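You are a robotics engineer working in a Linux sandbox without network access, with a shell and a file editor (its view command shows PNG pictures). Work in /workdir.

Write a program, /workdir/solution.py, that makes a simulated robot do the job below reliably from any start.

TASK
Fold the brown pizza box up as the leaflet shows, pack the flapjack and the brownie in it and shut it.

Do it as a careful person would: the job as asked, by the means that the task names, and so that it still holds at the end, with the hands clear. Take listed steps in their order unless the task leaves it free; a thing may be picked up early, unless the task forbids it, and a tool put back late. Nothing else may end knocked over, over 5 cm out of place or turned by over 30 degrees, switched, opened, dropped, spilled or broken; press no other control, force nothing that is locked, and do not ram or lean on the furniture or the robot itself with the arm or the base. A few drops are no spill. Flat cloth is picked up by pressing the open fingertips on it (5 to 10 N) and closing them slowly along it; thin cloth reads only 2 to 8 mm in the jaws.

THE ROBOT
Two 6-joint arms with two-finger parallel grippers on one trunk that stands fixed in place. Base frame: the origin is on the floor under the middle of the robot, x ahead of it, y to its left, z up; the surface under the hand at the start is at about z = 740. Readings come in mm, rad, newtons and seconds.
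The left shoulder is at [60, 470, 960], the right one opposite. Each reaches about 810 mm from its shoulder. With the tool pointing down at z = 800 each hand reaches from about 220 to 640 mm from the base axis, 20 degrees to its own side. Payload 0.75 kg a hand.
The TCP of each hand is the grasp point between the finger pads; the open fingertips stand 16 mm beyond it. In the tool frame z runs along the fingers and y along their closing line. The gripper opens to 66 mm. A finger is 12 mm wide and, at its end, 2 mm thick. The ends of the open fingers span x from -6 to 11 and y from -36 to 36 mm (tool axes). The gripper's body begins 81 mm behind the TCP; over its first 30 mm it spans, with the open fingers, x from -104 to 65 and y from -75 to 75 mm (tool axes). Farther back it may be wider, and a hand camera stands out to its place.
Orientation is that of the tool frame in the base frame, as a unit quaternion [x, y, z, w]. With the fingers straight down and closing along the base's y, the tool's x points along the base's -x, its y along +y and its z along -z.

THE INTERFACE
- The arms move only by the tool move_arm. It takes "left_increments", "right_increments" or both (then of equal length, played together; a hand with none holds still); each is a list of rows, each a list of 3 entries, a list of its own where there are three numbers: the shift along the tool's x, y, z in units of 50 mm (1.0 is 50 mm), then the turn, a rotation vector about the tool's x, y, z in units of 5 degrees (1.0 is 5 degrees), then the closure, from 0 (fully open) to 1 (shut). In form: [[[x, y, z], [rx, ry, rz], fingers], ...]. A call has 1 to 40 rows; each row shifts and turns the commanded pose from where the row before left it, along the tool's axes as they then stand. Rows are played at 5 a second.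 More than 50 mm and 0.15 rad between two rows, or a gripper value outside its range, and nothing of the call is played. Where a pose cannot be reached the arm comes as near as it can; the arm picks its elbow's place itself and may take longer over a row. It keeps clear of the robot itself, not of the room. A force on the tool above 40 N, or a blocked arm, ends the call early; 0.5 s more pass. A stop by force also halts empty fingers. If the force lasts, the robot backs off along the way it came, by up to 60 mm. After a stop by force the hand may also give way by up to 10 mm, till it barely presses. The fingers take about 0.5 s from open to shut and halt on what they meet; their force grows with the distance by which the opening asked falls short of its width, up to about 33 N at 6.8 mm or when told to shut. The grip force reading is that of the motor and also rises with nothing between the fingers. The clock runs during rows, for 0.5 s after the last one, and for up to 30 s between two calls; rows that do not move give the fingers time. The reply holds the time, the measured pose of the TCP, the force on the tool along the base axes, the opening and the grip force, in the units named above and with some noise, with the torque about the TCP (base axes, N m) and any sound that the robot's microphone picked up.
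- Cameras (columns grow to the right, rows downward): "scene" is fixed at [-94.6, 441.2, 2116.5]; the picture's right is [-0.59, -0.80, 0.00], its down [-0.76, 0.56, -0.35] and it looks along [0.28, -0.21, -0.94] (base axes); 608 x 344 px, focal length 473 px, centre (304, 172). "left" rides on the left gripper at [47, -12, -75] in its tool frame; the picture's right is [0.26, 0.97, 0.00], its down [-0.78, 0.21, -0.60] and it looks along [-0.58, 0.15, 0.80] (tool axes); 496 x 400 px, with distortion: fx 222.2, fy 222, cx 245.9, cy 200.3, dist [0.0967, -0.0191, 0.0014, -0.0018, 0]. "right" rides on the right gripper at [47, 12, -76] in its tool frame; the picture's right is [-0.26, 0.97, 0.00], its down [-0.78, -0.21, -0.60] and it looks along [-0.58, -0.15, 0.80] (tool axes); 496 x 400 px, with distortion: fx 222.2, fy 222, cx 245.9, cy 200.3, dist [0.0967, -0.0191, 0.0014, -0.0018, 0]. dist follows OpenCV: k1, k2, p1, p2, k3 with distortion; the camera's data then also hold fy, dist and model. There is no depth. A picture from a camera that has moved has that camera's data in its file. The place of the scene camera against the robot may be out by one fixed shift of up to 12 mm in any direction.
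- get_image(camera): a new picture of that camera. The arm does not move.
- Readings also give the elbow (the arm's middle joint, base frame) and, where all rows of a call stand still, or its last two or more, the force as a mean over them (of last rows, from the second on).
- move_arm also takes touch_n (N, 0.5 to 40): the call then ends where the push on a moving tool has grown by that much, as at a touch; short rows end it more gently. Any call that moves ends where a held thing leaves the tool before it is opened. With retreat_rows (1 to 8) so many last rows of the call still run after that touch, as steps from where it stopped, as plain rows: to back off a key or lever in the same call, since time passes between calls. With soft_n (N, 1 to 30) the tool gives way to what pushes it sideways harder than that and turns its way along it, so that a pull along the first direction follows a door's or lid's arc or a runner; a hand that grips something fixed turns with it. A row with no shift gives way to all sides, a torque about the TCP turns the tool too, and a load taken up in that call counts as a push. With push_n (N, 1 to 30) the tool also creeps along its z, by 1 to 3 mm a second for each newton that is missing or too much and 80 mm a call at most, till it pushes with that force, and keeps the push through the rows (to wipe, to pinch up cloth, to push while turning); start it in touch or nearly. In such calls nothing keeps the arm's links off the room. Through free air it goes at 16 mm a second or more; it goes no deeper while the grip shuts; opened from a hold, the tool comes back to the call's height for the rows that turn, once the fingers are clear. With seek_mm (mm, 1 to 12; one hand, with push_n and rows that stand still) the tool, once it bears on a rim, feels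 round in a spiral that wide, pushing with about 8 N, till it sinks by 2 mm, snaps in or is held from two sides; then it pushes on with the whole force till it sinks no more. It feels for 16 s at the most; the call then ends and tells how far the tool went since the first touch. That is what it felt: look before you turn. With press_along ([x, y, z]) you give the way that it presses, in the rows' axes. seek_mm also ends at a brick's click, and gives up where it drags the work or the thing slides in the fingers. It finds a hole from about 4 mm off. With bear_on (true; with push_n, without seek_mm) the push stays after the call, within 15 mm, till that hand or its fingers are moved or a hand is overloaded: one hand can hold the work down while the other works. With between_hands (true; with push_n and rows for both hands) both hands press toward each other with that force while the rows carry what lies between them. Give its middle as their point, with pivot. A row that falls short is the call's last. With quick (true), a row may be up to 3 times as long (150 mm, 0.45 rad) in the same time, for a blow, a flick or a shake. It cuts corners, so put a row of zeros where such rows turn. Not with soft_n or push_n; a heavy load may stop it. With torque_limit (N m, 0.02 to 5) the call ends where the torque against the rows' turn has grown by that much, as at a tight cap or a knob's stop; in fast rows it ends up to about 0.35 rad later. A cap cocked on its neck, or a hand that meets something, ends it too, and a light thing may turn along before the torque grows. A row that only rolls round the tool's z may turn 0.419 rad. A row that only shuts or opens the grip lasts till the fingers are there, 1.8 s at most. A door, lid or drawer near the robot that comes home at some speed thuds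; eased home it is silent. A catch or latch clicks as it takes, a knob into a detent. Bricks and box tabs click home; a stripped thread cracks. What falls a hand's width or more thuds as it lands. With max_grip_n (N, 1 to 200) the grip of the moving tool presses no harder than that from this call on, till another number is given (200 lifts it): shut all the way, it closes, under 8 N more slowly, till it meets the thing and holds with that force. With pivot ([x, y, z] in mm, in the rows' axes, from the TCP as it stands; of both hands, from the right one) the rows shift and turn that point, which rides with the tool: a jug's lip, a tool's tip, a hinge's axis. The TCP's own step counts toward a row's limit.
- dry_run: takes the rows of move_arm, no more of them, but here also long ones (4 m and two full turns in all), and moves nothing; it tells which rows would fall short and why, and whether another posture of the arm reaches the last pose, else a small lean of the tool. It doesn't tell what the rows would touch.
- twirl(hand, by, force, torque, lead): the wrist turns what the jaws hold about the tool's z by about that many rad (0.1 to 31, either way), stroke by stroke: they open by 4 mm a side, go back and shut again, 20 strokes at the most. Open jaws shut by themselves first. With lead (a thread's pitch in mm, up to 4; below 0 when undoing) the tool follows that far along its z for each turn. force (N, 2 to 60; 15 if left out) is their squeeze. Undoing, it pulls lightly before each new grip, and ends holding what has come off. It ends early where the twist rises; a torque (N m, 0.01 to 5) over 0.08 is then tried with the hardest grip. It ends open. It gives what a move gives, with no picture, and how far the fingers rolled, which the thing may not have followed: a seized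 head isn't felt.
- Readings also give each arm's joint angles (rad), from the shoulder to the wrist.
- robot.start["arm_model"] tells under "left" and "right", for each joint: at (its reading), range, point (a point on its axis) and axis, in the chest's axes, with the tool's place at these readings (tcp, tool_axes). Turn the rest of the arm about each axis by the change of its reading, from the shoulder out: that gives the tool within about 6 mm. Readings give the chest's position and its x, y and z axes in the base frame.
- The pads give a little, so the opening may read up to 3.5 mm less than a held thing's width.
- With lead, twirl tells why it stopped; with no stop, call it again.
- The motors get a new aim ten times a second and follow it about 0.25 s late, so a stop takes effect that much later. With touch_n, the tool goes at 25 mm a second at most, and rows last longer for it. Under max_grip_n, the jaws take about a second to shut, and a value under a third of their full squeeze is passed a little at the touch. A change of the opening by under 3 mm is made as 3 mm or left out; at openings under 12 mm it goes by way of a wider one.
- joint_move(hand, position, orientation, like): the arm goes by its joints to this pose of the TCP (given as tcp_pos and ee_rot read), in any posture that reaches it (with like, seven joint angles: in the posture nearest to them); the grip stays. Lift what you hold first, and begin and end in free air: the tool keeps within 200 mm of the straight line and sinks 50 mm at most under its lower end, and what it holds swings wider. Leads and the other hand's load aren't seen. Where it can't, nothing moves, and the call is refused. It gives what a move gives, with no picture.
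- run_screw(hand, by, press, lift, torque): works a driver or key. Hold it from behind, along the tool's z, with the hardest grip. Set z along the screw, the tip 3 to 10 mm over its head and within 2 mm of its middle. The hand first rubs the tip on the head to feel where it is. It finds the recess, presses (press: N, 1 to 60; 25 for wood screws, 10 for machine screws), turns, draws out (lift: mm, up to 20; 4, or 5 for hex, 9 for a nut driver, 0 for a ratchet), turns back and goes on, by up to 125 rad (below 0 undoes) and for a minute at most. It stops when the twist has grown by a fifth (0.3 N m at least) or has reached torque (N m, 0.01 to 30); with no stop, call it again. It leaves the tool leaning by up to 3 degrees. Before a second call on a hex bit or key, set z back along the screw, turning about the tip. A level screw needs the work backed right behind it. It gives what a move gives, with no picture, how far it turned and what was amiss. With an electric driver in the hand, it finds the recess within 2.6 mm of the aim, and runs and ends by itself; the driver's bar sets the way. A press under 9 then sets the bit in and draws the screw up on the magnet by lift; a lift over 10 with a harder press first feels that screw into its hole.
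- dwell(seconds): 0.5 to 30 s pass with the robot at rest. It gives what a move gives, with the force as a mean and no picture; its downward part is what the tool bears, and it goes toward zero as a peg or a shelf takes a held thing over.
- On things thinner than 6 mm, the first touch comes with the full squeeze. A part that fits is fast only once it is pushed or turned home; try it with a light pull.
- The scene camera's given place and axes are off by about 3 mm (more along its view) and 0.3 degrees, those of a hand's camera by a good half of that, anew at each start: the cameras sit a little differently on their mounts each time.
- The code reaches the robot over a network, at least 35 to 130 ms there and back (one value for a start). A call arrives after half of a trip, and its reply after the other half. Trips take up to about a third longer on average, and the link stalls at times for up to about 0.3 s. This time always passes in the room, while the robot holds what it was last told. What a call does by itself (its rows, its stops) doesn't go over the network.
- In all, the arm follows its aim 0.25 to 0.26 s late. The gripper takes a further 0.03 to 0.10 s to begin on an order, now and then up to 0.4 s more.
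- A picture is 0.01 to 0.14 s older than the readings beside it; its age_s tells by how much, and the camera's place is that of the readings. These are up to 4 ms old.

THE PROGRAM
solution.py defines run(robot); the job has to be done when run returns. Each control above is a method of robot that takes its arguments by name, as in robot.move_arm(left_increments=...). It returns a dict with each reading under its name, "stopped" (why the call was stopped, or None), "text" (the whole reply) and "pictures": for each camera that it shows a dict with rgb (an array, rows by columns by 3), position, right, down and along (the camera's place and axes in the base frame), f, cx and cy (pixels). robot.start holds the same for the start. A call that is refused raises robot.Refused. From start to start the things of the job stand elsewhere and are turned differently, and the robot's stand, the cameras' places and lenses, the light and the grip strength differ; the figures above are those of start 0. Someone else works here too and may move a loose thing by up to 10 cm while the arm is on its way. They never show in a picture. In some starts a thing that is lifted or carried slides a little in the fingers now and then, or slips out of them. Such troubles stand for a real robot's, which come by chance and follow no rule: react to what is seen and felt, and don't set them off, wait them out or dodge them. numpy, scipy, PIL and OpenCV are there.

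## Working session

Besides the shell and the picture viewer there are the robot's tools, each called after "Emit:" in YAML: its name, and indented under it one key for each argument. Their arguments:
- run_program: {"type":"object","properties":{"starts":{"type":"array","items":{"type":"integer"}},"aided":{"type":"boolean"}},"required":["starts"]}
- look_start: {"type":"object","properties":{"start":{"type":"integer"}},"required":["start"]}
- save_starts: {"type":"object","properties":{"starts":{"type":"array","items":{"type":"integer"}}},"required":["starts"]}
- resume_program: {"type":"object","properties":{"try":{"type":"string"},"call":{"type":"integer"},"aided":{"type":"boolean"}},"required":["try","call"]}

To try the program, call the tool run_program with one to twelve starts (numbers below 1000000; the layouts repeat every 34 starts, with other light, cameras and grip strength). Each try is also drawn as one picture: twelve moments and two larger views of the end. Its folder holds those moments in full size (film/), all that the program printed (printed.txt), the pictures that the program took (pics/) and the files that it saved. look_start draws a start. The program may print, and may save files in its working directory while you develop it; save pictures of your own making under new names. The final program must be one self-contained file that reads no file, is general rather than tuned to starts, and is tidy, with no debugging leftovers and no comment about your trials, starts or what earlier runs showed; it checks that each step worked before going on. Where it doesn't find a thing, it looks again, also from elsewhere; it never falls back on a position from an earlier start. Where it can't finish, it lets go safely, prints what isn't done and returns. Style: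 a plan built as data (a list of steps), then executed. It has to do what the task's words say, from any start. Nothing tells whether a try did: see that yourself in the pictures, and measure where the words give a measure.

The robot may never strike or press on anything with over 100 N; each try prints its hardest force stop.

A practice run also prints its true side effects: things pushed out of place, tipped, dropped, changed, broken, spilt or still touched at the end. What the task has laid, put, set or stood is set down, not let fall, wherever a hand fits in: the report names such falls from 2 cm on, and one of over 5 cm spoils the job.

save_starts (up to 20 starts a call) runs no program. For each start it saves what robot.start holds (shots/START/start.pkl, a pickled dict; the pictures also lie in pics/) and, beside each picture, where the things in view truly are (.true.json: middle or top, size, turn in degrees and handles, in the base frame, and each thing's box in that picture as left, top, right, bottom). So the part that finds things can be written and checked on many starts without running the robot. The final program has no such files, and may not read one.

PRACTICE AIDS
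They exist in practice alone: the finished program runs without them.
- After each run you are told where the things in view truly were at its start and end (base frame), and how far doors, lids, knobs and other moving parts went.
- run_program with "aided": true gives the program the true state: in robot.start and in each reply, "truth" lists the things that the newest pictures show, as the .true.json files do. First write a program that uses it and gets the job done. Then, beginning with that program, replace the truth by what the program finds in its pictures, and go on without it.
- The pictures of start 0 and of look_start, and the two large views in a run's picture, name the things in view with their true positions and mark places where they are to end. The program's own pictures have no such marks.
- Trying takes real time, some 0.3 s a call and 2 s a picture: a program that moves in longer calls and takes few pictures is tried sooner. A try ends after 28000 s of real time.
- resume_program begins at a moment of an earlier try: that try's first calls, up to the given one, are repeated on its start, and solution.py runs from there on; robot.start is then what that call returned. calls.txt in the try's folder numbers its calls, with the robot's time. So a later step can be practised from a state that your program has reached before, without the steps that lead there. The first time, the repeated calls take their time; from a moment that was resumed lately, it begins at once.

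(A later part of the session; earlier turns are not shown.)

```bash
cd /workdir; cat src/e_*.py src/f_*.py
```

```text
# ---------------------------------------------------------------- the room and moving about in it


class Room:
    """Where everything is."""

    def __init__(self, shoulders):
        self.shoulders = np.array(shoulders)
        self.leaflet = None            # a frame at the middle of its lower edge, x toward the wall
        self.box, self.bars = None, []

    def clearance(self, balls, low=False):
        """The gap between each ball and the robot's mount, the leaflet and the wall. Low ones pass under the plate."""
        x, y, z, r = np.moveaxis(balls, -1, 0)
        aside = np.hypot(x - self.shoulders[0, 0], abs(y) - abs(self.shoulders[0, 1]))
        plate = np.max([x - PLATE_FRONT, z - PLATE_TOP, abs(y) - PLATE_END], 0)
        gap = np.minimum(plate, np.maximum(aside - 95, z - self.shoulders[0, 2] - 50))
        gap = np.where(low, np.hypot(x, y) - PLATE_FRONT, gap)
        if self.leaflet is None:
            return np.minimum(gap, z - TABLE - LEAFLET_HEIGHT - 10) - r
        deep, along, high = np.moveaxis(apply(inv(self.leaflet), balls[..., :3]), -1, 0)
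        board = np.maximum(high * sin(LEAFLET_LEAN) - deep * cos(LEAFLET_LEAN),
                           np.maximum(abs(along) - LEAFLET_WIDTH / 2, high - LEAFLET_HEIGHT))
        return np.minimum(gap, np.minimum(board - 10, TABLE_BACK - deep)) - r

    def support(self, points):
        """How far inside the table's edges these points lie."""
        deep, along, _ = np.moveaxis(apply(inv(self.leaflet), points), -1, 0)
        return np.minimum(np.minimum(deep - TABLE_FRONT, TABLE_BACK - deep), TABLE_END - abs(along))

    def put(self, bar, place):
        """Note where a bar lies, and whether that is on the card."""
        bar.expect_place(place, 4, 2)
        flat = [outline[:, :2].astype(np.float32) for outline in BOX.outlines(self.box.state)
                if outline[:, 2].max() < TABLE + 12]
        points = apply(bar.pose, with_column(.8 * BAR.border[0], 0))[:, :2]
        bar.height = CARD * any(cv2.pointPolygonTest(outline, point, False) > 0 for outline in flat for point in points)

    def loose_balls(self, but=None):
        return np.vstack([[0, 0, 0, 0]] + [thing.balls() for thing in [self.box] + self.bars if thing not in (None, but)])


def search_way(start, target, clear):
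    """Postures from start to target with clear ways between them, found by growing branches from both ends; or None."""
    random, trees = np.random.default_rng(0), ([[start]], [[target]])
    for k in range(1200):
        own, other = trees[k % 2], trees[1 - k % 2]
        aim = np.clip((start + target) / 2 + random.normal(size=6) * [30, 30, 35, 50, 25, 70], *LIMITS)
        branch = min(own, key=lambda branch: norm(branch[-1] - aim))
        new = branch[-1] + 25 * unit(aim - branch[-1])
        if clear(branch[-1], new):
            own.append(branch + [new])
            near = min(other, key=lambda branch: norm(branch[-1] - new))
            if clear(new, near[-1]):
                rest = (own[-1] + near[::-1])[::1 - k % 2 * 2]
                stops = [rest.pop(0)]
                while rest:
                    farthest = next((n for n in range(len(rest) - 1, 0, -1) if clear(stops[-1], rest[n])), 0)
                    stops, rest = stops + [rest[farthest]], rest[farthest + 1:]
                return stops
    return None


class Rig:
    """Both arms, their cameras and the room."""

    def __init__(self, robot):
        self.robot = robot
        self.arms = [Arm(name, robot.start) for name in ('left', 'right')]
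        self.room = Room([arm.shoulder for arm in self.arms])
        self.heard = ''

    def other(self, arm):
        return self.arms[arm is self.arms[0]]

    def take(self, reply):
        for arm in self.arms:
            arm.read(reply)
            if reply['stopped']:
                arm.sent = arm.read_tip @ inv(TIP)
        self.heard += ''.join(line for line in reply['text'].splitlines() if line.startswith('heard'))
        return reply['stopped']

    def play(self, aims, **options):
        """Lead the arms through their lists of aims, together. Where fingers only lose touch, they carry on."""
        count, done, stops = max(map(len, aims.values())), 0, 0
        aims = {arm: own + [arm.aim(arm.goal)] * (count - len(own)) for arm, own in aims.items()}
        while done < count:
            rows, served = {arm.name + '_increments': [] for arm in aims}, []
            while done < count:
                parts = max(len(between(arm.sent, own[done][0], 48, 8.3)) for arm, own in aims.items())
                if len(served) + parts > 40:
                    break
                for arm, own in aims.items():
                    rows[arm.name + '_increments'] += arm.rows(*own[done], parts)
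                served, done = served + [done] * parts, done + 1
            carrying = any(arm.holds_bar for arm in aims)
            stopped = self.take(self.robot.move_arm(**rows, **options))
            if stopped:
                if 'held thing left' not in stopped or carrying or stops > 5:
                    raise Trouble(stopped)
                row = re.search(r'row (\d+)', stopped)
                done, stops = served[min(int(row[1]), len(served)) - 1 if row else -1], stops + 1

    def go(self, arm, ways, within=np.eye(4), **options):
        self.play({arm: arm.aims([way.within(within) for way in ways])}, **options)

    def wait(self, seconds):
        self.take(self.robot.dwell(seconds=seconds))

    def look(self, arm=None):
        name = arm.name if arm else 'scene'
        view = View(self.robot.get_image(camera=name)['pictures'][name], arm)
        for other in self.arms:
            if other is not arm:
                view.hide_balls(other.balls(other.q, other.width))
        return view

    def room_for(self, arm, q, gap, bar=None, grip=None):
        """How near the arm, and the bar that it holds in that grip, come to anything at each of these postures."""
        balls, other = arm.balls(q, gap), self.other(arm)
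        if bar:
            balls = np.concatenate([placed(arm.forward(q) @ inv(grip), BAR_BALLS), balls], -2)
        near = apart(balls, other.balls(other.q, other.gap)) - 10
        outer = balls[..., :-UPPER_ARM_BALLS, :]
        things = np.minimum(apart(outer, self.room.loose_balls(bar)), outer[..., 2] - outer[..., 3] - TABLE)
        return np.minimum(near.min(-1), np.minimum(things, self.room.clearance(outer)).min(-1))

    def route(self, arm, start, target, gap, *load):
        """A clear way in joint space from one posture to another, or None."""
        def rising(q, by):
            """Postures that lead straight up from one."""
            heights = np.linspace(0, by, int(by / 70) + 2)[1:]
            ups, spare = arm.solve(shift(z=heights) @ arm.forward(q))
            return [up if able else q - [0, h / 12, 0, 0, 0, 0] for up, able, h in zip(ups, spare > 0, heights)]

        def through(stops):
            return np.vstack([arm.swing(a, b) for a, b in zip(stops, stops[1:])])

        def clear(*stops):
            path = through(stops)
            near_ends = (at_ends + cdist(path, [start, target]) / 2).min(1)
            needed = np.maximum(min(margin, *at_ends), np.minimum(near_ends, 6))
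            return arm.slack(path).min() > slack and (self.room_for(arm, path, gap, *load) >= needed).all()

        at_ends = self.room_for(arm, np.array([start, target]), gap, *load) - 3
        slack = min(0, arm.slack(start), arm.slack(target)) - 6
        middles = [rising((start + target) / 2, height)[-1:] for height in (25, 60, 140)]
        overhead = [np.r_[q[0], self.home(arm)[1:5], q[5]] for q in (start, target)]
        options = [[], *middles] + [rising(start, h) + rising(target, h)[::-1] for h in (50, 120)]
        options += [rising(start, up) + vias + rising(target, down)[::-1] for up, down in grid(*[(10, 80, 200)] * 2)
                    for vias in (middles[-1], [self.home(arm)], overhead)]
        for margin, vias in itertools.product((20, 10), options):
            if clear(start, *vias, target):
                return through([start, *vias, target])
        stops = search_way(start, target, clear)
        return stops and through(stops)

    def travel(self, arm, target, gap=None, *load):
        """Bring a hand through free air to a posture."""
        arm.gap = arm.gap if gap is None else gap
        path = self.route(arm, arm.goal, target, arm.gap, *load)
        if path is None:
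            raise Trouble(f'no clear way for the {arm.name} hand')
        self.play({arm: [arm.aim(q) for q in path]})
        arm.sync()

    def travel_to(self, arm, pose, gap=None, *load):
        q, slack = arm.solve(pose)
        if slack < -10:
            raise Trouble(f'the {arm.name} hand cannot reach')
        self.travel(arm, q, gap, *load)

    @staticmethod
    def home(arm):
        return np.array([-10 * arm.side, -25, 95, 0, 85, 0])

    def go_home(self, arm):
        if abs(arm.goal - self.home(arm)).max() > 5:
            self.travel(arm, self.home(arm))

    def withdraw(self):
        """Let go, draw the fingers back the way they point, and take both arms home."""
        arms = sorted(self.arms, key=lambda arm: -arm.tip[2, 3])
        busy = [arm for arm in arms if self.room_for(arm, arm.q[None], arm.width)[0] < 15 or arm.width > arm.gap + 1]
        for arm in arms:
            arm.goal, arm.load = arm.q, np.zeros(3)
        for arm in busy:
            arm.gap = OPEN if arm.width > 6 else 24 * (arm.width > 1)
        if busy:
            self.play({arm: [arm.aim(arm.goal)] * 3 for arm in busy}, max_grip_n=FULL_GRIP)
        for arm in busy:
            for back in (shift(z=25) @ arm.tip @ shift(z=-65), shift(z=70) @ arm.tip, arm.tip @ shift(z=-40)):
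                if arm.solve(back)[1] > -8:
                    self.go(arm, [Way(back, arm.gap, pace=12)])
                    break
        for arm in arms:
            self.go_home(arm)

    def recover(self):
        """Withdraw, and try again if something stops a hand on its way."""
        for _ in range(3):
            with suppress(Trouble):
                return self.withdraw()
        raise Trouble('the hands are not free')

    def confirm(self, arm, thing):
        """Correct a thing's place by what the hand's camera shows, till a picture needs no correction."""
        first = thing.state[:2].copy()
        for _ in range(3):
            belief, view = thing.roughly(4, 1.5, 6), self.look(arm)
            view = view.of_bar(thing, self.room.box) if thing.shape is BAR else view
            fit = fit_outline(view, thing.shape, belief.state, belief.cov, TIGHT, NARROW)
            if fit.due < 20:
                return
            if fit.share < .45 or norm(fit.state[:2] - first) > 16:
                break
            thing.expect_place(fit.state[:3], 2, 1)
            if norm(fit.state[:2] - belief.state[:2]) < 2.5:
                return
        raise Trouble('a thing is not where it was')

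    def look_over(self, target, aside=(0, 0), height=340):
        """A view of the target from as nearly above it, or above a point beside it, as a hand can get."""
        options = []
        for arm in self.arms:
            q = self.viewpoints(arm, target, [height, height + 70], [0, 10, 20, 32, 45])
            off = norm((arm.forward(q) @ arm.camera)[:, :2, 3] - target[:2] - aside, axis=1)
            options += zip(off + norm(q - arm.goal, axis=1) / 3, itertools.repeat(arm), q)
        if not options:
            raise Trouble('no place to look from')
        _, arm, q = min(options, key=lambda option: option[0])
        self.go_home(self.other(arm))
        self.travel(arm, q, OPEN)
        view = self.look(arm)
        self.go_home(arm)
        return view

    def viewpoints(self, arm, target, distances, tilts):
        """Free postures in which the hand's camera has the target in view, clear of the fingers."""
        azimuth, tilt, roll, distance = grid(range(0, 360, 30), tilts, range(0, 360, 30), distances).T
        cameras = shift(*target) @ pointing(azimuth, tilt, roll) @ shift(z=-distance) @ turn('x', -14)
        q, slack = arm.solve(cameras @ inv(arm.camera))
        q = q[slack > 10]
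        return q[self.room_for(arm, q, OPEN) > 25] if len(q) else q



# ---------------------------------------------------------------- sharing a step out between the hands

ENOUGH = 25.0                          # room to spare beyond this counts no more
UP = np.array([0, 0, 1.])


@dataclass
class Role:
    """One manner in which a hand can do its part of a step: named beats, each a list of waypoints."""
    beats: dict                        # in the box's frame
    cost: float = 0
    pick: tuple = ()                   # poses in the base frame by which the hand first takes a bar


class Part:
    """All roles for one part of a step, boiled down to key poses."""

    def __init__(self, roles, course, touched):
        obstacles = raised_balls(course, without=touched)
        self.roles = list(roles)
        self.keys, last = [], None     # (beat, index)
        for beat, ways in self.roles[0].beats.items():
            for k, way in enumerate(ways):
                if last is None or k == len(ways) - 1 or norm(to_vector(inv(last) @ way.pose)) > 30:
                    self.keys.append((beat, k))
                    last = way.pose
        self.gaps = [self.roles[0].beats[beat][k].gap for beat, k in self.keys]
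        ways = [[role.beats[beat][k] for beat, k in self.keys] for role in self.roles]
        balls = placed(np.array([[way.pose for way in row] for row in ways]), np.array(list(map(hand_balls, self.gaps))))
        poses = np.array([[shift(*np.divide(way.load, STIFFNESS)) @ way.pose for way in row] for row in ways])
        room = np.minimum(apart(balls, obstacles).min((1, 2)) + (6 if touched else -3),
                          (balls @ [0, 0, 1, -1])[..., UPPER_HAND].min((1, 2)))
        fit = room > 0
        self.roles = [role for role, good in zip(self.roles, fit) if good]
        self.poses, self.balls, self.room = poses[fit], balls[fit], np.minimum(2 * room[fit], ENOUGH)
        self.costs = np.array([role.cost for role in self.roles])
        self.presses = [k for k, way in enumerate(ways[0]) if way.load[2] < 0 and way.pose[2, 3] < 15]

    def fitness(self, arm, room, pose):
        """For each role, its postures and how much the arm has to spare in it with the box at that pose."""
        q, slack = arm.solve(pose @ self.poses)
        supported = room.support(apply(pose, self.balls[:, self.presses, 0, :3])).min(1, initial=np.inf) - 12
        spare = np.min([slack.min(1), self.room, supported], 0)
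        spare[abs(np.diff(q, axis=1)).max((1, 2)) > 120] = -1
        able = spare > 0
        if able.any():
            near = room.clearance(placed(pose, self.balls[able].reshape(-1, 4))).reshape(able.sum(), -1)
            spare[able] = np.minimum(spare[able], near.min(1))
        return q, spare

    def moments(self, other, order):
        """Pairs of own and other keys: the one hand moves while the other stands where it last stopped."""
        times = [[order.index(beat) for beat, _ in part.keys] for part in (self, other)]
        pairs = [(i, np.searchsorted(times[1], t) - 1) for i, t in enumerate(times[0]) if times[1][0] < t < times[1][-1]]
        pairs += [(np.searchsorted(times[0], t) - 1, j) for j, t in enumerate(times[1]) if times[0][0] < t < times[0][-1]]
        return pairs


@dataclass
class Cast:
    """Which arm takes the leading role, and the roles of the other arm."""
    spare: float
    arm: Arm
    roles: list


class Casting:
    """Finds the best cast of a step for any place of the box."""

    def __init__(self, rig, step, angles, now=True):
        self.rig = rig
        leading, *helping = step.parts(angles)
        course = [angles | change for change in step.course]
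        self.lead = Part(leading, course, step.touched)
        self.helps = [Part(roles, course, touched) for roles, touched in helping]
        self.moments = [self.lead.moments(part, step.order) for part in self.helps]
        self.between = [np.min([[apart(part.balls[:, j], balls[i]).min(1) for balls in self.lead.balls]
                                for i, j in moments], 0) - 10 for part, moments in zip(self.helps, self.moments)]
        low = self.lead.balls.reshape(-1, 4)
        self.floor = np.vstack([low[low[:, 2] - low[:, 3] < BAR.thickness + 4], floor_balls(course)])
        self.raised = thinned(raised_balls(course), 16)
        picks = np.array([role.pick * now for role in self.lead.roles]).reshape(len(self.lead.roles), -1, 4, 4)
        self.picking = placed(picks, hand_balls(OPEN)).reshape(len(picks), -1, 4)
        room = rig.room.clearance(self.picking).min(1, initial=ENOUGH)
        self.reach = {arm: np.minimum(arm.solve(picks)[1].min(1, initial=ENOUGH), room) for arm in rig.arms}

    def best(self, place):
        pose, room, best = on_table(*place), self.rig.room, Cast(0, None, [])
        for arm in self.rig.arms:
            q, spare = self.lead.fitness(arm, room, pose)
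            spare = np.minimum(spare, self.reach[arm]) - self.lead.costs
            if spare.max() <= best.spare:
                continue
            helps = [part.fitness(self.rig.other(arm), room, pose) for part in self.helps]
            for k in np.argsort(-spare)[:8]:
                if spare[k] <= best.spare:
                    break
                chosen = [self.partner(n, arm, k, q[k], *fit, best.spare) for n, fit in enumerate(helps)]
                picking = 2 * apart(self.picking[k], placed(pose, self.raised)).min(initial=ENOUGH)
                total = min([spare[k], picking] + [score for score, _ in chosen])
                if total > best.spare:
                    best = Cast(total, arm, [self.lead.roles[k]] + [role for _, role in chosen])
        return best

    def partner(self, n, arm, k, lead_q, q, spare, least):
        """The role for a helping part that goes best with the leading role k, and its score."""
        part, other, best = self.helps[n], self.rig.other(arm), (least, None)
        own, theirs = np.array(self.moments[n]).T
        bound = np.minimum(spare, self.between[n][k]) - part.costs
        tries = [j for j in np.argsort(-bound)[:12] if bound[j] > least]
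        if tries:
            lead = arm.balls(lead_q[own], OPEN)
            for j, balls in zip(tries, other.balls(q[tries][:, theirs], 0)):
                if bound[j] > best[0]:
                    near = min(min(apart(a[ARM], b).min(), apart(b[ARM], a).min()) for a, b in zip(lead, balls))
                    best = max(best, (min(bound[j], near - 15), part.roles[j]), key=lambda pair: pair[0])
        return best


def raised_balls(course, without=()):
    """Balls along the panels that stand up at some time, in the box's frame."""
    balls = np.vstack([BOX.balls(BOX.state(angles), without) for angles in course]) - [0, 0, TABLE, 0]
    return np.vstack([balls[balls[:, 2] > 12], [0, 0, -1e3, 0]])


def floor_balls(course):
    """Balls along the panels that come as low as a bar's top at some time, in the box's frame."""
    balls = np.vstack([BOX.balls(BOX.state(angles)) for angles in course]) - [0, 0, TABLE, 0]
    return balls[balls[:, 2] < BAR.thickness + 8]


class Hand:
    """An arm at work in a role."""

    def __init__(self, rig, arm, role):
        self.rig, self.arm, self.role = rig, arm, role
        self.frame = rig.room.box.pose

    def come(self, beat, look=True):
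        """Go to where the beat begins and take a fresh look at the box from there."""
        box, first = self.rig.room.box, self.role.beats[beat][0]
        self.rig.travel_to(self.arm, box.pose @ first.pose, first.gap)
        if look:
            self.rig.confirm(self.arm, box)
        self.frame = box.pose

    def play(self, beat, braced_by=None):
        self.follow(self.role.beats[beat], braced_by)

    def follow(self, ways, braced_by=None):
        """A hand that holds the box meanwhile leans against the push."""
        aims = {hand.arm: [] for hand in (self, braced_by) if hand}
        for way in ways:
            own = self.arm.aims([way.within(self.frame)])
            aims[self.arm] += own
            if braced_by:
                holder = braced_by.arm
                aims[holder] += holder.brace(np.r_[-.7 * self.arm.load[:2], holder.load[2]], len(own))
        self.rig.play(aims)

    @property
    def lag(self):
        """From where the fingers were meant to be to where they are, in the box's axes."""
        return self.frame[:3, :3].T @ (self.arm.tip - self.arm.forward(self.arm.goal))[:3, 3]

    def feel(self, beat, direction, braced_by=None):
        """Play a beat that ends against something, and shift the role to where that was met."""
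        self.play(beat, braced_by)
        off = self.lag @ direction
        self.frame = self.frame @ shift(*off * direction)
        return off

    def hold_down(self, force, look=True):
        """Press on the box till the arm's own reading shows about that force."""
        self.come('hold', look)
        self.feel('hold', UP)
        way = self.role.beats['hold'][-1]
        for _ in range(3):
            missing = force - self.arm.force[2]
            if abs(missing) > 2:
                way = replace(way, load=way.load - .7 * missing * UP, rest=2)
                self.follow([way])
```

```bash
cd /workdir; cat src/g_*.py
```

```text
# ---------------------------------------------------------------- the steps

SIDES = {'right': 1, 'left': -1}
FRONT = ('front wall', 'wall top', 'inner wall')
FRONT_EARS = ('right front ear', 'left front ear')
WALLS = ('right wall', 'left wall')
LID = ('back wall', 'lid', 'flap', 'right wing', 'left wing')
SPRING_BACK = .585                     # a crease that is held for SETTING seconds keeps this share of its angle
SETTING = 7
HOVER = 100.0


def leaning(lean, side, flip):
    """Fingers down, leaning toward x and toward y; the jaws close along x."""
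    return turn('y', -lean) @ turn('x', side) @ pointing(0, 0, 90 * flip)


def rear_tip(hand, gap):
    """The lowest corner of the rear finger of a leaning hand, in the hand's own frame."""
    return shift(-5 * np.sign(round(hand[2, 0], 1)), -np.sign(hand[0, 1]) * gap / 2)


def on_arc(angle, radius, height=0.0):
    """x and z of a point on a panel that is folded up by the angle, in the frame of its crease."""
    return -radius * cos(angle), height + radius * sin(angle)


def push(angle, inward, onward):
    """A force on a panel that is folded up by the angle: toward its crease, and round it."""
    return inward * cos(angle) + onward * sin(angle), 0, onward * cos(angle) - inward * sin(angle)


def within(pose, **beats):
    return {beat: [way.within(pose) for way in ways] for beat, ways in beats.items()}


def pressing(spots):
    """Roles that hold the box down with shut fingers on one of the spots."""
    stances = [(tilt, roll) for tilt in (15, 33, 50) for roll in range(0, 360, 90 if tilt < 40 else 180)]
    for spot, azimuth, (tilt, roll) in itertools.product(spots, range(0, 360, 45), stances):
        above, near, on = (shift(*spot, z) @ pointing(azimuth, tilt, roll) for z in (HOVER, CARD + 9, CARD))
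        yield Role({'hold': [Way(above, 0), Way(near, 0), Way(on, 0, -3 * UP, pace=3), Way(on, 0, -12 * UP, rest=2)],
                    'let go': [Way(on, 0, -6 * UP), Way(near, 0, pace=5), Way(above, 0)]}, cost=(tilt / 25) ** 2)


def pinch(angles, panel, side, u, v, tilt, flip):
    """The hand astride an upright panel at a point of the blank; a tilt above zero points it toward the lid."""
    part = shift(z=-TABLE) @ BOX.parts(BOX.state(angles))[BOX.names.index(panel)]
    return part @ shift(side * u, v, CARD / 2) @ turn('z', 90 + side * (90 - tilt)) @ turn('y', 90) @ turn('z', 90 * flip)


def standing_walls(angles):
    return [(wall, side) for wall, side in zip(WALLS, SIDES.values()) if angles[wall] > 70]


def wall_grips(angles, places, tilts):
    """Poses astride the side walls that stand."""
    for (wall, side), v, tilt, flip in itertools.product(standing_walls(angles), places, tilts, (1, -1)):
        yield pinch(angles, wall, side, 86.5 + 32 + abs(tilt) / 8, v, tilt, flip)


def taking(pose, gap=44):
    return [Way(shift(z=65) @ pose, gap), Way(pose, gap, rest=1), Way(pose, 0, rest=3)]


def leaving(pose, gap=30):
    return [Way(pose, gap, rest=2), Way(shift(z=65) @ pose, gap)]


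def check_pinch(hand):
    if not 1 < hand.arm.width < 6:
        raise Trouble(f'the {hand.arm.name} hand has no card in it')


class Step:
    title = ''
    order = ()                         # of the beats of all its parts
    touched = ()                       # the panels that the leading hand may touch
    course = [{}]                      # angles that the box goes through; the last are the result
    mishaps = []                       # angles that it may be left with instead
    supports = np.zeros((0, 2))        # points in the box's frame that need the table under them
    focus = (0, 0)                     # the point from above which the result shows

    def parts(self, angles):
        """The roles for the leading hand; then for each part of the other hand its roles and what they touch."""
        raise NotImplementedError

    def perform(self, rig, *hands):
        raise NotImplementedError

    def done(self, rig):
        raise NotImplementedError


class Crease(Step):
    """Lift a flat panel by its edge, and bend it so far over that it springs back to the angle wanted."""
    order = ('hold', 'touch', 'push', 'flick', 'reach', 'bend', 'back', 'let go')

    def __init__(self, panel, length, angle, least, carried=()):
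        self.title, self.panel, self.length = f'fold up the {panel}', panel, length
        self.angle, self.least, self.peak, self.reached = angle, least, angle / SPRING_BACK, None
        self.touched, self.crease = (panel, *carried), BOX.panels[panel].crease
        self.course = [{panel: a} for a in (60, 120, self.peak)] + [{panel: angle} | dict.fromkeys(carried, -30)]
        self.mishaps = [{panel: a} | dict.fromkeys(carried, 0) for a in (0, 20, 40, 65)]
        self.supports = apply(self.crease, np.array([[-length - 10, 0, 0], [100, 0, 0]]))[:, :2]
        self.focus = self.supports[1]

    def parts(self, angles):
        spots = apply(self.crease, grid([90, 115, 140], [0], [0]))[:, :2]
        return [(self.lifting(angles.get(self.panel, 0), side, flip) for side in (-35, -25, -15, 15, 25, 35)
                 for flip in (1, -1)), (pressing(spots), ())]

    def lifting(self, start, side, flip):
        hand, edge, radius = leaning(9, side, flip), self.length, self.length - 12

        def at(x, z, gap=OPEN, **more):
            return Way(shift(x, 0, z) @ hand @ inv(rear_tip(hand, gap)), gap, **more)

        def on_face(angle, force, gap=22, **more):
            return at(*on_arc(angle - atan(CARD / 2, radius), radius, CARD / 2), gap, load=push(angle, 0, force), **more)

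        def under_edge(angle):
            x, z = on_arc(angle, edge)
            return at(x + 1, max(z - 14, 1), load=(4, 0, 1.5 * (z > 15)), pace=6)

        outside, rest, beats = -edge - 11, self.peak * SPRING_BACK, {}
        above = at(outside, HOVER - 10)
        if start < 10:
            beats = dict(
                touch=[above, at(outside, 12), at(outside, 0, load=(0, 0, -6), pace=4, rest=1)],
                push=[at(outside + 2, 0, load=(0, 0, -2)), at(-edge, 0, load=(0, 0, -2), pace=3),
                      at(-edge, 0, load=push(0, 9, 0)), at(-edge, 0, load=push(0, 17, 0), rest=1)],
                flick=[at(*on_arc(a, edge), load=push(a, 17, min(4, a / 3) + 1.5)) for a in np.linspace(0, 50, 9)[1:]])
            above, start = at(*on_arc(42, edge + 30)), 20
        arc = [under_edge(a) for a in (15, 25, 35, 45, 60, 75) if a > min(start - 12, 50)]
        return Role(within(
            self.crease, **beats,
            reach=[above, at(outside - 4, 40), at(outside, on_arc(max(start - 12, 0), edge)[1] / 2 + 1, pace=10)],
            bend=arc + [on_face(88, 4, rest=1)] + [on_face(a, 4, pace=8) for a in np.linspace(88, self.peak - 12, 7)[1:]]
            + [on_face(self.peak, 4, pace=4, rest=1)],
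            back=[on_face(a, 0) for a in np.linspace(self.peak, rest, 6)[1:]]
            + [on_face(rest - 24, 0, 44), at(on_arc(rest - 24, radius)[0], HOVER - 10, 44)]), cost=abs(abs(side) - 22) / 6)

    def finger(self, hand):
        """At what angle about the crease the rear fingertip is, and how far from the crease."""
        tip = inv(hand.frame @ self.crease) @ hand.arm.tip
        x, _, z = (tip @ rear_tip(tip, hand.arm.gap))[:3, 3] - [0, 0, CARD / 2]
        return atan(z, -x) + atan(CARD / 2, np.hypot(x, z)), np.hypot(x, z)

    def perform(self, rig, hand, holder):
        holder.hold_down(31)
        if 'flick' in hand.role.beats:
            hand.come('touch')
            hand.feel('touch', UP)
            if hand.feel('push', self.crease[:3, 0], holder) > 9:
                raise Trouble('the finger rode over the edge')
            hand.play('flick', holder)
            if not 5 < self.finger(hand)[0] < 110:
                raise Trouble('the finger slipped off the edge')
        else:
            hand.come('reach')
        hand.play('reach', holder)
        hand.play('bend', holder)
        for force in range(6, 25, 2):
            if self.finger(hand)[0] > self.peak - 2:
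                break
            load = self.crease[:3, :3] @ push(self.peak, 0, force)
            hand.follow([replace(hand.role.beats['bend'][-1], load=load)], holder)
        rig.wait(SETTING)
        self.reached = self.finger(hand)[0]
        hand.play('back', holder)
        holder.play('let go')

    def done(self, rig):
        angle = rig.room.box.angles[self.panel]
        if self.reached and self.angle / 2 < angle < self.least:
            self.peak = min(self.reached + (self.angle - angle) / SPRING_BACK, self.peak + 8, 168)
        self.reached = None
        return angle >= self.least


class Ear(Step):
    """Pinch an ear from above and twist it in."""
    order = ('hold', 'take', 'twist', 'back', 'let go')
    peak = 151

    def __init__(self, side, end):
        self.panel, self.side, self.end = f'{side} {end} ear', SIDES[side], 1 if end == 'back' else -1
        self.title, self.touched, self.twisted = f'fold in the {self.panel}', (self.panel,), False
        self.wall = f'{side} wall'
        self.course = [{self.panel: a, self.wall: 90} for a in (self.peak, 88)]
        self.mishaps = [{self.panel: a} for a in (-45, -15, 15)]

    def parts(self, angles):
        spots = grid([-45 * self.side], [-180, -40, 40, 130])
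        return [(self.twisting(angles, tilt, flip) for tilt in (-15, 0, 15) for flip in (1, -1)), (pressing(spots), ())]

    def twisting(self, angles, tilt, flip):
        def at(angle, wall=91):
            return pinch({self.panel: angle, self.wall: wall}, self.panel, self.side, 86.5 + 34, self.end * (88.3 + 44),
                         tilt, flip)

        start = angles[self.panel]
        return Role({'take': taking(at(start, angles[self.wall]), 58),
                     'twist': [Way(at(a), 0) for a in np.linspace(start, self.peak, 16)[1:]],
                     'back': [Way(at(a), 0) for a in np.linspace(self.peak, 88, 6)[1:]] + leaving(at(88))}, abs(tilt) / 2)

    def perform(self, rig, hand, holder):
        holder.hold_down(18)
        hand.come('take')
        hand.play('take')
        check_pinch(hand)
        hand.play('twist')
        rig.wait(SETTING)
        check_pinch(hand)
        self.twisted = True
        hand.play('back')
        holder.play('let go')

    def done(self, rig):
        return self.twisted and rig.room.box.angles[self.panel] > 55


class RaiseFront(Step):
    """Tip the box up by a side wall, put a finger under the front and fold that up at its lowest crease."""
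    title = 'fold up the front wall'
    order = ('take', 'tip', 'under', 'lower', 'hold', 'fold', 'back', 'let go')
    touched = FRONT
    course = [{'front wall': a} for a in (20, 92, 48)]
    mishaps = [{'front wall': a} for a in (0, 15, 30)]
    supports = np.array([[0, -150.]])
    focus = (0, -40)

    def parts(self, angles):
        return [(self.folding(side, flip) for side in (-30, -15, 0, 15, 30) for flip in (1, -1)),
                (map(self.tipping, wall_grips(angles, (-20, 10, 40), (-40, -20, 0))), WALLS),
                (pressing(grid([-25, 25], [0, 35])), ())]

    @staticmethod
    def tipping(grip):
        lid_end = shift(y=372)
        return Role({'take': taking(grip), 'tip': [Way(lid_end @ turn('x', -4.5) @ inv(lid_end) @ grip, 0, pace=6)],
                     'lower': [Way(shift(z=2) @ grip, 0, pace=6)] + leaving(shift(z=2) @ grip, 44)})

    @staticmethod
    def folding(side, flip):
        def at(x, z, lean, **more):
            hand = leaning(lean, side, flip)
            return Way(shift(x, 0, z) @ hand @ inv(rear_tip(hand, OPEN)), **more)

        return Role(within(
            BOX.panels['front wall'].crease,
            under=[at(-175, 60, 50), at(-165, 8, 50), at(-100, 8, 50, pace=10), at(-95, 18, 50, pace=10)],
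            fold=[at(*on_arc(a, r), lean, pace=10)
                  for a, r, lean in ((25, 95, 45), (45, 92, 35), (60, 90, 25), (75, 90, 15), (92, 90, 10))],
            back=[at(*on_arc(a, r), 10) for a, r in ((70, 90), (45, 105), (42, 150))] + [at(-130, 140, 10)]),
            cost=abs(side) / 8)

    def perform(self, rig, hand, lifter, holder):
        hand.come('under')
        lifter.come('take')
        lifter.play('take')
        check_pinch(lifter)
        lifter.play('tip')
        check_pinch(lifter)
        hand.play('under')
        lifter.play('lower')
        holder.hold_down(20, look=False)
        hand.play('fold')
        rig.wait(3)
        hand.play('back')
        holder.play('let go')

    def done(self, rig):
        return rig.room.box.angles['front wall'] > 36


class RollFront(Step):
    """Roll the inner wall over the front ears, then squeeze and rock it till its tabs click into the base."""
    title = 'roll the inner wall over and lock it'
    order = ('hold', 'roll', 'clasp', 'let go', 'squeeze', 'rock', 'leave')
    touched = FRONT + FRONT_EARS
    course = [dict(zip(FRONT, (90, 80, 100))) | dict.fromkeys(FRONT_EARS + WALLS, 90)]
    mishaps = [dict(zip(FRONT, angles)) for angles in ((48, 0, 0), (52, 30, 15), (52, 54, 32), (55, 50, 60))]
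    focus = (0, -40)
    clicked = False

    def parts(self, angles):
        return [(self.rolling(side, flip) for side in (-20, -10, 0, 10, 20) for flip in (1, -1)),
                (pressing(grid([-25, 25], [35, 70])), ())]

    @staticmethod
    def rolling(side, flip):
        def ahead(x, z, lean, load=(0, 0, 0), pace=8):
            return Way(shift(x, 0, z) @ leaning(lean, side, flip) @ shift(y=-flip * OPEN / 2), OPEN, load, pace)

        def astride(x, z, lean, gap, **more):
            return Way(shift(x, 0, z) @ leaning(lean, side, flip), gap, **more)

        over = [ahead(*on_arc(90 + a, 24, 58.6), 25 if a < 30 else 15, np.add(push(90 + a, 0, 6), (2, 0, 0)))
                for a in range(20, 121, 20)]
        return Role(within(
            BOX.panels['front wall'].crease,
            roll=[ahead(-110, 140, 25), ahead(-95, 70, 25, pace=20), ahead(-50, 75, 25, (2, 0, 0)),
                  ahead(-3, 82.6, 25, (4, 0, 0)), *over, ahead(28, 36, 8, (0, 0, -4)), ahead(28, 28, 4, (0, 0, -3))],
            clasp=[astride(8, 24, 0, 40, rest=1), astride(13, 26, 0, 29, rest=1)],
            squeeze=[astride(7, 24, -15, 29, pace=3), astride(7, 24, -15, 0, load=(0, 0, -4), rest=3)],
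            rock=[astride(x, 24, lean, 0, load=(0, 0, -4), rest=2)
                  for lean, x in ((-10, 5), (-5, 4), (0, 3.5), (4, 3.5), (-5, 3), (-12, 1))],
            leave=[astride(3.5, 24, 0, 0)] + leaving(astride(3.5, 24, 0, 0).pose, OPEN)), cost=abs(side) / 4)

    def perform(self, rig, hand, holder):
        holder.hold_down(22)
        hand.come('roll')
        rig.heard = ''
        hand.play('roll', holder)
        hand.play('clasp', holder)
        holder.play('let go')
        rig.room.box.expect_angles(self.course[-1], 5)
        rig.go_home(holder.arm)
        hand.play('squeeze')
        for _ in range(4):
            hand.play('rock')
            if 'click' in rig.heard:
                self.clicked = True
                break
        hand.play('leave')

    def done(self, rig):
        return rig.room.box.angles['front wall'] > 80


class RaiseLid(Step):
    """Pinch a wing and swing the lid up about the back wall's crease, so that it stays partly raised."""
    title = 'raise the lid'
    order = ('hold', 'take', 'swing', 'back', 'let go')
    touched = LID
    peak, rest = 72, 38
    course = [{'back wall': a, 'lid': a / 12} for a in (peak, rest)]
    mishaps = [{'back wall': a, 'lid': 0} for a in (0, 18)]
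    focus = (0, 150)

    def parts(self, angles):
        grips = itertools.product(SIDES, (215, 245, 275), (-45, -30, -15), (1, -1))
        return [(self.swinging(angles, *grip) for grip in grips), (pressing(grid([-30, 30], [-20, 25])), ())]

    def swinging(self, angles, side, v, tilt, flip):
        def at(angle):
            return pinch({'back wall': angle, 'lid': angle / 12, wing: 90}, wing, SIDES[side], 82 + 29, v, tilt, flip)

        wing, start = f'{side} wing', angles['back wall']
        free = at(self.rest)
        return Role({'take': taking(at(start)),
                     'swing': [Way(at(a), 0, pace=12) for a in np.linspace(start, self.peak, 10)[1:]],
                     'back': [Way(at(a), 0) for a in np.linspace(self.peak, self.rest, 5)[1:]]
                     + [Way(free, 30, rest=2), Way(free @ shift(z=-70), 30)]}, abs(tilt + 30) / 10)

    def perform(self, rig, hand, holder):
        holder.hold_down(20)
        hand.come('take')
        hand.play('take')
        check_pinch(hand)
        hand.play('swing')
        rig.wait(SETTING)
        hand.play('back')
        holder.play('let go')

    def done(self, rig):
        return rig.room.box.angles['back wall'] > 24


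def on_lid(back_wall, lid, along, off=0.0):
    """The point so far along the lid from its crease and so far off its outer face."""
    pose = (shift(0, 91.5, CARD / 2) @ turn('x', back_wall) @ shift(y=57) @ turn('x', lid)
            @ shift(0, along, -CARD / 2 - off))
    return shift(*pose[:3, 3])


class Shut(Step):
    """One hand pushes the lid up and over; the other curls the flap in behind the front wall and presses the lid home."""
    title = 'shut the lid'
    order = ('take', 'raise', 'free', 'lower', 'catch', 'block', 'tuck', 'press', 'off', 'leave')
    touched = LID
    course = [{'back wall': b, 'lid': a} for b, a in ((60, 10), (90, 20), (90, 45))] + [
        {'back wall': 89, 'lid': 92, 'flap': 87, 'right back ear': 90, 'left back ear': 90}]
    mishaps = [{'back wall': b, 'lid': a} for b, a in ((38, 3), (50, 15), (52, 35), (55, 55), (85, 45), (85, 65), (88, 78))]

    def parts(self, angles):
        return [(self.pushing(min(angles['back wall'], 88), angles['lid'], side, roll)
                 for side in range(-40, 41, 10) for roll in range(0, 360, 45)),
                (map(self.steadying, wall_grips(angles, (-45, -30), (45, 55))), WALLS + LID),
                ((self.tucking(side, flip) for side in (-20, -10, 0, 10, 20) for flip in (1, -1)), LID)]

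    @staticmethod
    def steadying(grip):
        return Role({'take': [Way(grip @ shift(z=-90), 30), Way(grip, 30, rest=2), Way(grip, 0, (0, 0, -2), rest=3)],
                     'free': [Way(grip, 26, rest=2), Way(grip @ shift(z=-145), 26)]})

    @staticmethod
    def pushing(back_wall, lid, side, roll):
        def at(point, tilt, **more):
            return Way(point @ turn('x', -tilt) @ turn('y', side) @ pointing(-90, 0, roll), 0, **more)

        stages = [(b, max(a, lid), along, tilt) for b, a, along, tilt in
                  ((45, 8, 145, 60), (62, 11, 140, 58), (80, 14, 135, 55), (90, 20, 130, 50), (90, 42, 128, 45)) if b > back_wall]
        return Role({
            'raise': [at(on_lid(back_wall, lid, stages[0][2], 45), stages[0][3])]
            + [at(on_lid(*pose), tilt, pace=12) for *pose, tilt in stages],
            'lower': [at(on_lid(90, 52, 110), 50, pace=8), at(on_lid(90, 62, 95), 55, pace=8)],
            'block': [at(on_lid(90, 62, 80, 20), 55), at(shift(0, 125, 100), 50), at(shift(0, 125, 45), 35),
                      at(shift(0, 96, 45), 30, pace=10)],
            'leave': [at(shift(0, 125, 45), 30), at(shift(0, 135, HOVER + 20), 30)]}, cost=abs(side) / 8)

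    @staticmethod
    def tucking(side, flip):
        def at(short, tilt, gap, onward=0, down=0):
            upper = on_lid(90, 90 - short, 143.5)
            return Way(upper @ turn('z', 90) @ leaning(tilt, side, flip) @ shift(y=-flip * gap / 2), gap,
                       (0, onward, -down), pace=8)

        first = at(38, 30, OPEN)
        return Role({
            'catch': [Way(shift(0, -90, 50) @ first.pose), replace(first, pace=20), at(25, 30, OPEN, 0, 2)],
            'tuck': [at(24, 33, 52, 2, 2), at(22, 35, 39, 3, 3), at(16, 41, 39, 3, 3), at(12, 44, 39, 3, 3),
                     at(12, 25, 50, 0, 3), at(11, 12, OPEN, 0, 3)],
            'press': [at(5, 10, OPEN, 0, 4), at(0, 10, OPEN, 0, 6)],
            'off': [at(3, 10, OPEN), replace(at(28, 10, OPEN), pace=20)]}, cost=abs(side) / 4)

    def perform(self, rig, pusher, steadier, tucker):
        steadier.come('take')
        steadier.play('take')
        check_pinch(steadier)
        pusher.come('raise', look=False)
        pusher.play('raise')
        rig.wait(4)
        steadier.play('free')
        pusher.play('lower')
        rig.room.box.expect_angles({'back wall': 90, 'lid': 66}, 5)
        tucker.come('catch', look=False)
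        tucker.play('catch')
        pusher.play('block')
        tucker.play('tuck', pusher)
        tucker.play('press', pusher)
        rig.wait(8)
        tucker.play('off')
        pusher.play('leave')

    def done(self, rig):
        angles = rig.room.box.angles
        return angles['back wall'] + angles['lid'] > 175
```

```bash
cd /workdir; cat src/h_*.py src/i_*.py src/j_*.py
```

```text
# ---------------------------------------------------------------- where the box has to lie

SPACING = np.array([20, 30, 8.])       # of the places that are weighed: x, y, yaw
SWING = np.array([1, 1, 4.])           # mm that a change of x, y and yaw counts as
LEAST_SPARE = 2.0
BAR_GAP = 20.0                         # a bar that comes nearer than this to the work is in its way
DRAG_TURN = .06                        # degrees that the flat blank can be turned for each mm that it is dragged


def box_room(room, course, places, supports=np.zeros((0, 2))):
    """How much room the box has at each of the places, while it goes through these angles."""
    poses = on_table(*places.T)
    spare = room.support(apply(poses, with_column(grid([-66, 66], [-70, 130]), 0))).min(1)
    spare = np.minimum(spare, room.support(apply(poses, with_column(supports, 0))).min(1, initial=np.inf))
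    balls = thinned(np.vstack([BOX.balls(BOX.state(angles)) for angles in course]) - [0, 0, TABLE, 0], 16)
    for some in np.array_split(np.flatnonzero(spare > 0), len(places) // 500 + 1):
        world = placed(poses[some], balls)
        spare[some] = np.minimum(spare[some], room.clearance(world, low=balls[:, 2] < 25).min(1))
    return spare


def bar_gap(bar_poses, floor, box_poses):
    """The gap between a bar and some balls that lie in the box's frame, as seen from above."""
    points = apply(inv(box_poses) @ bar_poses, with_column(BAR.border[0], 0))
    return cKDTree(floor[:, :2]).query(points[..., :2])[0].min(-1)


def crowding(bars, floor, places, gap=BAR_GAP):
    """For each bar and each place of the box, whether the bar is in the way of those balls."""
    return np.array([bar_gap(bar.pose, floor, on_table(*places.T)) < gap for bar in bars], bool).reshape(len(bars), len(places))


def in_the_way(bar, floor, places):
    """Whether those balls come too near the bar at one place of the box, or on its way along several."""
    gaps = bar_gap(bar.pose, floor, on_table(*places.T))
    return gaps.min() < min(BAR_GAP - 6, gaps[0] - 3 if len(places) > 1 else np.inf)


class Stations:
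    """Weighs the places on the table for each step, and picks a row of them that takes few moves of the box."""

    def __init__(self, rig):
        self.rig, self.known = rig, {}
        axes = [np.arange(240, 750, SPACING[0]), np.arange(-360, 421, SPACING[1]),
                rig.room.box.state[2] + np.arange(-88, 89, SPACING[2])]
        self.places, self.shape = grid(*axes), tuple(map(len, axes))

    def spare(self, casting, step, angles, places):
        room = box_room(self.rig.room, [angles | change for change in step.course], places, step.supports)
        return np.array([min(spare, casting.best(place).spare) if spare > 0 else 0 for place, spare in zip(places, room)])

    def weighed(self, step, angles, now=False):
        """The places that are free before the step, in numbered regions, what each has to spare for the step,
        and the floor that the step needs."""
        key = step, now and isinstance(step, Pack) and tuple(np.round(step.bar.state / 5))
            casting, free = Casting(self.rig, step, angles, now), box_room(self.rig.room, [angles], self.places) > 3
            regions = ndimage.label(free.reshape(self.shape), np.ones((3, 3, 3)))[0].ravel()
            spare = np.zeros(len(free))
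            spare[free] = self.spare(casting, step, angles, self.places[free])
            self.known[key] = regions, spare, casting.floor

    def choose(self, steps, moves):
        """A place for each of the steps. The more moves the first has had, the less another is worth."""
        here, angles, bars = self.rig.room.box.state[:3], self.rig.room.box.angles, list(self.rig.room.bars)
        places = np.vstack([self.places, here])
        reached, total, crowded, history = np.array([len(self.places)]), np.zeros(1), np.zeros((len(bars), 1), bool), []
        for step in steps:
            regions, spare, floor = self.weighed(step, angles, not history)
            regions = np.r_[regions, regions[self.nearest_free(regions, here)]]
            staying = reached[-1] == len(self.places)
            spare = np.r_[spare, self.spare(Casting(self.rig, step, angles, not history), step, angles, here[None])
                          if staying else 0]
            able = np.flatnonzero(spare >= LEAST_SPARE)
            far = cdist(places[able] * SWING, places[reached] * SWING)
            possible = (regions[able, None] == regions[reached]) & (able[:, None] < len(self.places))
            if not standing_walls(angles):
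                turned = abs(places[able, None, 2] - places[reached, 2])
                possible &= turned < SPACING[2] / 2 + DRAG_TURN * cdist(places[able, :2], places[reached, :2])
            moving = np.where(possible, 3 + far / 150 + 3 * (far < 12) + (0 if history else .5 + 2 * moves), np.inf)
            gaps = np.where(able < len(self.places), BAR_GAP + 10, BAR_GAP)
            crowds = crowding(bars, floor, places[able], gaps)
            parking = np.einsum('b,bn,bm->nm', [bar.parking for bar in bars], crowds, ~crowded)
            costs = total + np.where(far < 1e-6, 0, moving) + parking
            if not np.isfinite(costs).any():
                raise Trouble(f'no place on the table to {step.title}')
            history.append((able, costs.argmin(1)))
            crowded = crowded[:, costs.argmin(1)] | crowds
            reached, total = able, costs.min(1) + np.maximum(16 - spare[able], 0) ** 2 / 20
            angles = angles | step.course[-1]
        k, row = total.argmin(), []
        for able, before in reversed(history):
            row.insert(0, places[able[k]])
            k = before[k]
        return row

    def needs(self, steps, row):
        """In turn, the floor that each move of the box and each step needs, and the box's places meanwhile."""
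        place, angles, needs = self.rig.room.box.state[:3], self.rig.room.box.angles, []
        for step, station in zip(steps, row):
            if not np.allclose(place, station):
                needs.append((floor_balls([angles]), self.path(step, angles, place, station)))
            needs.append((self.weighed(step, angles)[2], station[None]))
            place, angles = station, angles | step.course[-1]
        return needs

    def nearest_free(self, regions, place):
        return np.where(regions > 0, norm((self.places - place) * SWING, axis=1), np.inf).argmin()

    def path(self, step, angles, start, end):
        """Places that lead from one place to another, in straight stretches, and round the bars if that can be."""
        room, floor = self.rig.room, floor_balls([angles])
        free = self.places[self.weighed(step, angles)[0] > 0]
        hindrance = 1 + 8 * crowding(room.bars, floor, free).sum(0)
        a, b = cKDTree(free / SPACING).query_pairs(1.8, output_type='ndarray').T
        lengths = norm((free[a] - free[b]) * SWING, axis=1) * (hindrance[a] + hindrance[b])
        k, last = (norm((free - place) * SWING, axis=1).argmin() for place in (start, end))
        toward, corners = dijkstra(coo_matrix((lengths, (a, b)), (len(free),) * 2), False, last, True)[1], []
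        while k >= 0:
            corners.append(free[k])
            k = toward[k]
        corners, path = corners + [end], [start]
        avoided = [bar for bar in room.bars if not crowding([bar], floor, np.array(corners[2:] + [end]), BAR_GAP - 6).any()]
        while corners:
            for k in reversed(range(len(corners))):
                line = np.linspace(path[-1], corners[k], int(norm((corners[k] - path[-1]) * SWING) / 15) + 2)
                spare = box_room(room, [angles], line)
                if spare.min() > min(3, spare[0] - 1) and not any(in_the_way(bar, floor, line) for bar in avoided):
                    break
            path, corners = path + list(line[1:]), corners[k + 1:]


# ---------------------------------------------------------------- keeping track of the things

ASIDE = [(0, 0), (-130, 0), (0, 130), (0, -130)]       # where to look from, one after another
CLEAR_LEAD = 120                       # pixels by which one guess has to beat the others
WORK_MIDDLE = np.array([400, 100, TABLE])


def varied(postures, count, start):
    """So many postures that differ as much as can be, in a handy order."""
    weight = np.array([2, 2, 2, 1, 1.5, .7])
    chosen = [postures[norm(postures - start, axis=1).argmin()]]
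    while len(chosen) < count:
        chosen.append(postures[cdist(postures * weight, np.array(chosen) * weight).min(1).argmax()])
    tours = [[chosen[0], *rest] for rest in itertools.permutations(chosen[1:])]
    return min(tours, key=lambda tour: norm(np.diff(tour, axis=0), axis=1).sum())


def look_around(rig, target, count):
    """Views of the target, so many from each hand."""
    views = []
    for arm in rig.arms:
        for far in range(380, 700, 50):
            postures = rig.viewpoints(arm, target, [far, far + 60], [0, 15, 28, 40, 50])
            if len(postures) > 60:
                break
        for q in varied(postures, count, arm.goal) if len(postures) else []:
            with suppress(Trouble):
                rig.travel(arm, q, OPEN)
                views.append(rig.look(arm))
        rig.go_home(arm)
    return views


def survey(rig, bars):
    """Find the blank, calibrate both arms on it, and find the leaflet and the bars."""
    room, pictures = rig.room, rig.robot.start['pictures']
    first = [View(pictures['scene'])] + [View(pictures[arm.name], arm) for arm in rig.arms]
    for arm in sorted(rig.arms, key=lambda arm: -arm.tip[2, 3]):
        rig.go_home(arm)
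    for attempt in range(3):
        scene = rig.look()
        views = look_around(rig, WORK_MIDDLE, 2) if attempt else first
        room.box = find_box([scene] + views, {}, np.arange(-180, 180, 6.), LOOSE)
        if room.box:
            views = look_around(rig, apply(room.box.pose, np.array([[0, 20, 0]]))[0], 6)
            if calibrate(rig.arms, views, room.box):
                room.leaflet = find_leaflet(table_map([scene] + views))
                if room.leaflet is not None:
                    break
    else:
        raise Trouble('the blank and the leaflet were not both found')
    rig.wait(.5)
    for arm in rig.arms:
        arm.sync()
    for bar in bars:
        if not find_bar([scene] + views, room, bar):
            seek_bar(rig, bar)
        room.bars.append(bar)


def seek_bar(rig, bar):
    """Look for a lost bar where the scene's camera suggests, where it last was, and then along the table."""
    views = [rig.look()]
    place, score = likeliest_place(views, rig.room, bar)
    targets = [np.r_[place[:2], TABLE]] * int(score > .9) + [bar.pose[:3, 3]]
    for target in targets + list(apply(rig.room.leaflet, grid([-230], (-250, 0, -500, 250, 500), [0]))):
        with suppress(Trouble):
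            views.append(rig.look_over(target, height=380))
            if find_bar(views[-1:], rig.room, bar):
                return
    raise Trouble(f'the {bar.name} was not found')


def miss_bars(view, room):
    """Note the bars that ought to show in a view and do not."""
    for bar in room.bars:
        belief = bar.roughly(4, 2)
        fit = fit_outline(view.of_bar(bar, room.box), BAR, belief.state, belief.cov, TIGHT, NARROW)
        bar.lost |= fit.due > 25 and (fit.share < .4 or norm(fit.state[:2] - bar.state[:2]) > 10)


def seek_box(rig, guesses):
    """Find the box anew, folded as in one of the guesses."""
    box = rig.room.box
    for aside in ASIDE:
        views = [rig.look(), rig.look_over(apply(box.pose, np.array([[0, 60, 0]]))[0], aside, 450)]
        for guess in guesses:
            found = find_box(views, box.angles | guess, box.state[2] + np.arange(-60, 61, 6.), TIGHT)
            if found:
                box.expect_place(found.state[:3], 8, 3)
                return
    raise Trouble('the box was not found')


def inspect(rig, guesses, focus=(0, 0)):
    """Find out by looking where the box lies, which guess about its angles holds, and how large they are.

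    Where the pictures do not tell the guesses apart, the first is taken.
    """
    box = rig.room.box
    for attempt in range(2):
        beliefs, scores, seen = [], np.zeros(len(guesses)), False
        scores[0] = CLEAR_LEAD / 2
        for guess in guesses:
            belief = box.roughly(10, 3, 3)
            belief.expect_angles(guess, 12)
            beliefs.append(belief)
        for aside in ASIDE[:3]:
            view = rig.look_over(apply(box.pose, np.array([[*focus, 0]]))[0], aside)
            fits = [fit_outline(view, BOX, belief.state, belief.cov, TIGHT, WIDE[2:]) for belief in beliefs]
            if max(fit.share for fit in fits) < .6:
                continue
            for belief, fit in zip(beliefs, fits):
                belief.state, belief.cov = fit.state, fit.cov
            surest = max(fits, key=lambda fit: fit.share)
            scores += view.agreement(BOX, [np.r_[surest.state[:3], fit.state[3:]] for fit in fits], surest.camera)
            best, seen = beliefs[scores.argmax()], True
            rivals = [score for score, belief in zip(scores, beliefs) if abs(belief.state - best.state).max() > 25]
            if scores.max() > max(rivals, default=0) + CLEAR_LEAD:
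                break
        if seen:
            box.state, box.cov = best.state, best.cov
            miss_bars(view, rig.room)
            return
        if attempt == 0:
            seek_box(rig, guesses)
    raise Trouble('the box does not look as it should')


# ---------------------------------------------------------------- moving the box


class Slide(Step):
    """Take the box by a side wall, or press on the flat blank with both fingertips, and slide it along a path."""
    order = ('take', 'leave')
    touched = WALLS

    def parts(self, angles):
        grips = list(wall_grips(angles, (-45, 0, 45), (-40, -20, 0, 20, 40)))
        return [map(self.pinching, grips) if grips else self.dragging()]

    @staticmethod
    def pinching(grip):
        return Role({'take': taking(grip) + [Way(shift(z=2) @ grip, 0)], 'leave': leaving(grip)},
                    cost=4 * (1 + grip[2, 2]) * 5 + abs(grip[1, 3]) / 20)

    @staticmethod
    def dragging():
        for v, azimuth, tilt, roll in itertools.product((-35, 35, 235), range(0, 360, 30), (15, 30, 45), (0, 180)):
            above, near, on = (shift(0, v, z + 5 * sin(tilt)) @ pointing(azimuth, tilt, roll) for z in (70, CARD + 9, CARD))
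            yield Role({'take': [Way(above), Way(near), Way(on, load=(0, 0, -3), pace=3), Way(on, load=(0, 0, -14), rest=1)],
                        'leave': [Way(on), Way(near, pace=5), Way(above)]}, cost=abs(tilt - 30) / 6 + v / 60)

    def leg(self, rig, path):
        """The hand and the role that get farthest along the path, and how far."""
        part, options = Casting(rig, self, rig.room.box.angles).lead, []
        for arm in rig.arms:
            q, spare = map(np.array, zip(*(part.fitness(arm, rig.room, on_table(*place)) for place in path)))
            spare[1:][abs(np.diff(q, axis=0)).max((2, 3)) > 60] = -1
            spare = np.minimum.accumulate(spare)
            for role, own in zip(part.roles, spare.T):
                count = max((own > 3).sum(), min((own > 0).sum(), 3))
                options.append((count, min(own[count - 1], 15) - role.cost, arm, role))
        count, _, arm, role = max(options, key=lambda option: option[:2])
        if count < 2:
            raise Trouble('no hand can move the box')
        return Hand(rig, arm, role), count

    def along(self, rig, path):
        box = rig.room.box
        hand, count = self.leg(rig, path)
        hand.come('take')
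        held = hand.role.beats['take'][-1]
        if held.gap:
            hand.feel('take', UP)
        else:
            hand.play('take')
            check_pinch(hand)
        held = held.within(inv(box.pose) @ hand.frame)
        ways = []
        for before, place in zip(path, path[1:count]):
            way = held.within(on_table(*place))
            heading = unit((way.pose - on_table(*before) @ held.pose)[:3, 3])
            ways.append(replace(way, load=way.load - .3 * way.load[2] * heading, pace=16))
        rig.go(hand.arm, ways)
        if not held.gap:
            rig.go(hand.arm, [ways[-1]], shift(*(ways[-1].pose - hand.arm.tip)[:2, 3]))
        hand.frame = on_table(*path[count - 1]) @ inv(box.pose) @ hand.frame
        box.expect_place(path[count - 1], 10, 3)
        hand.play('leave')
```

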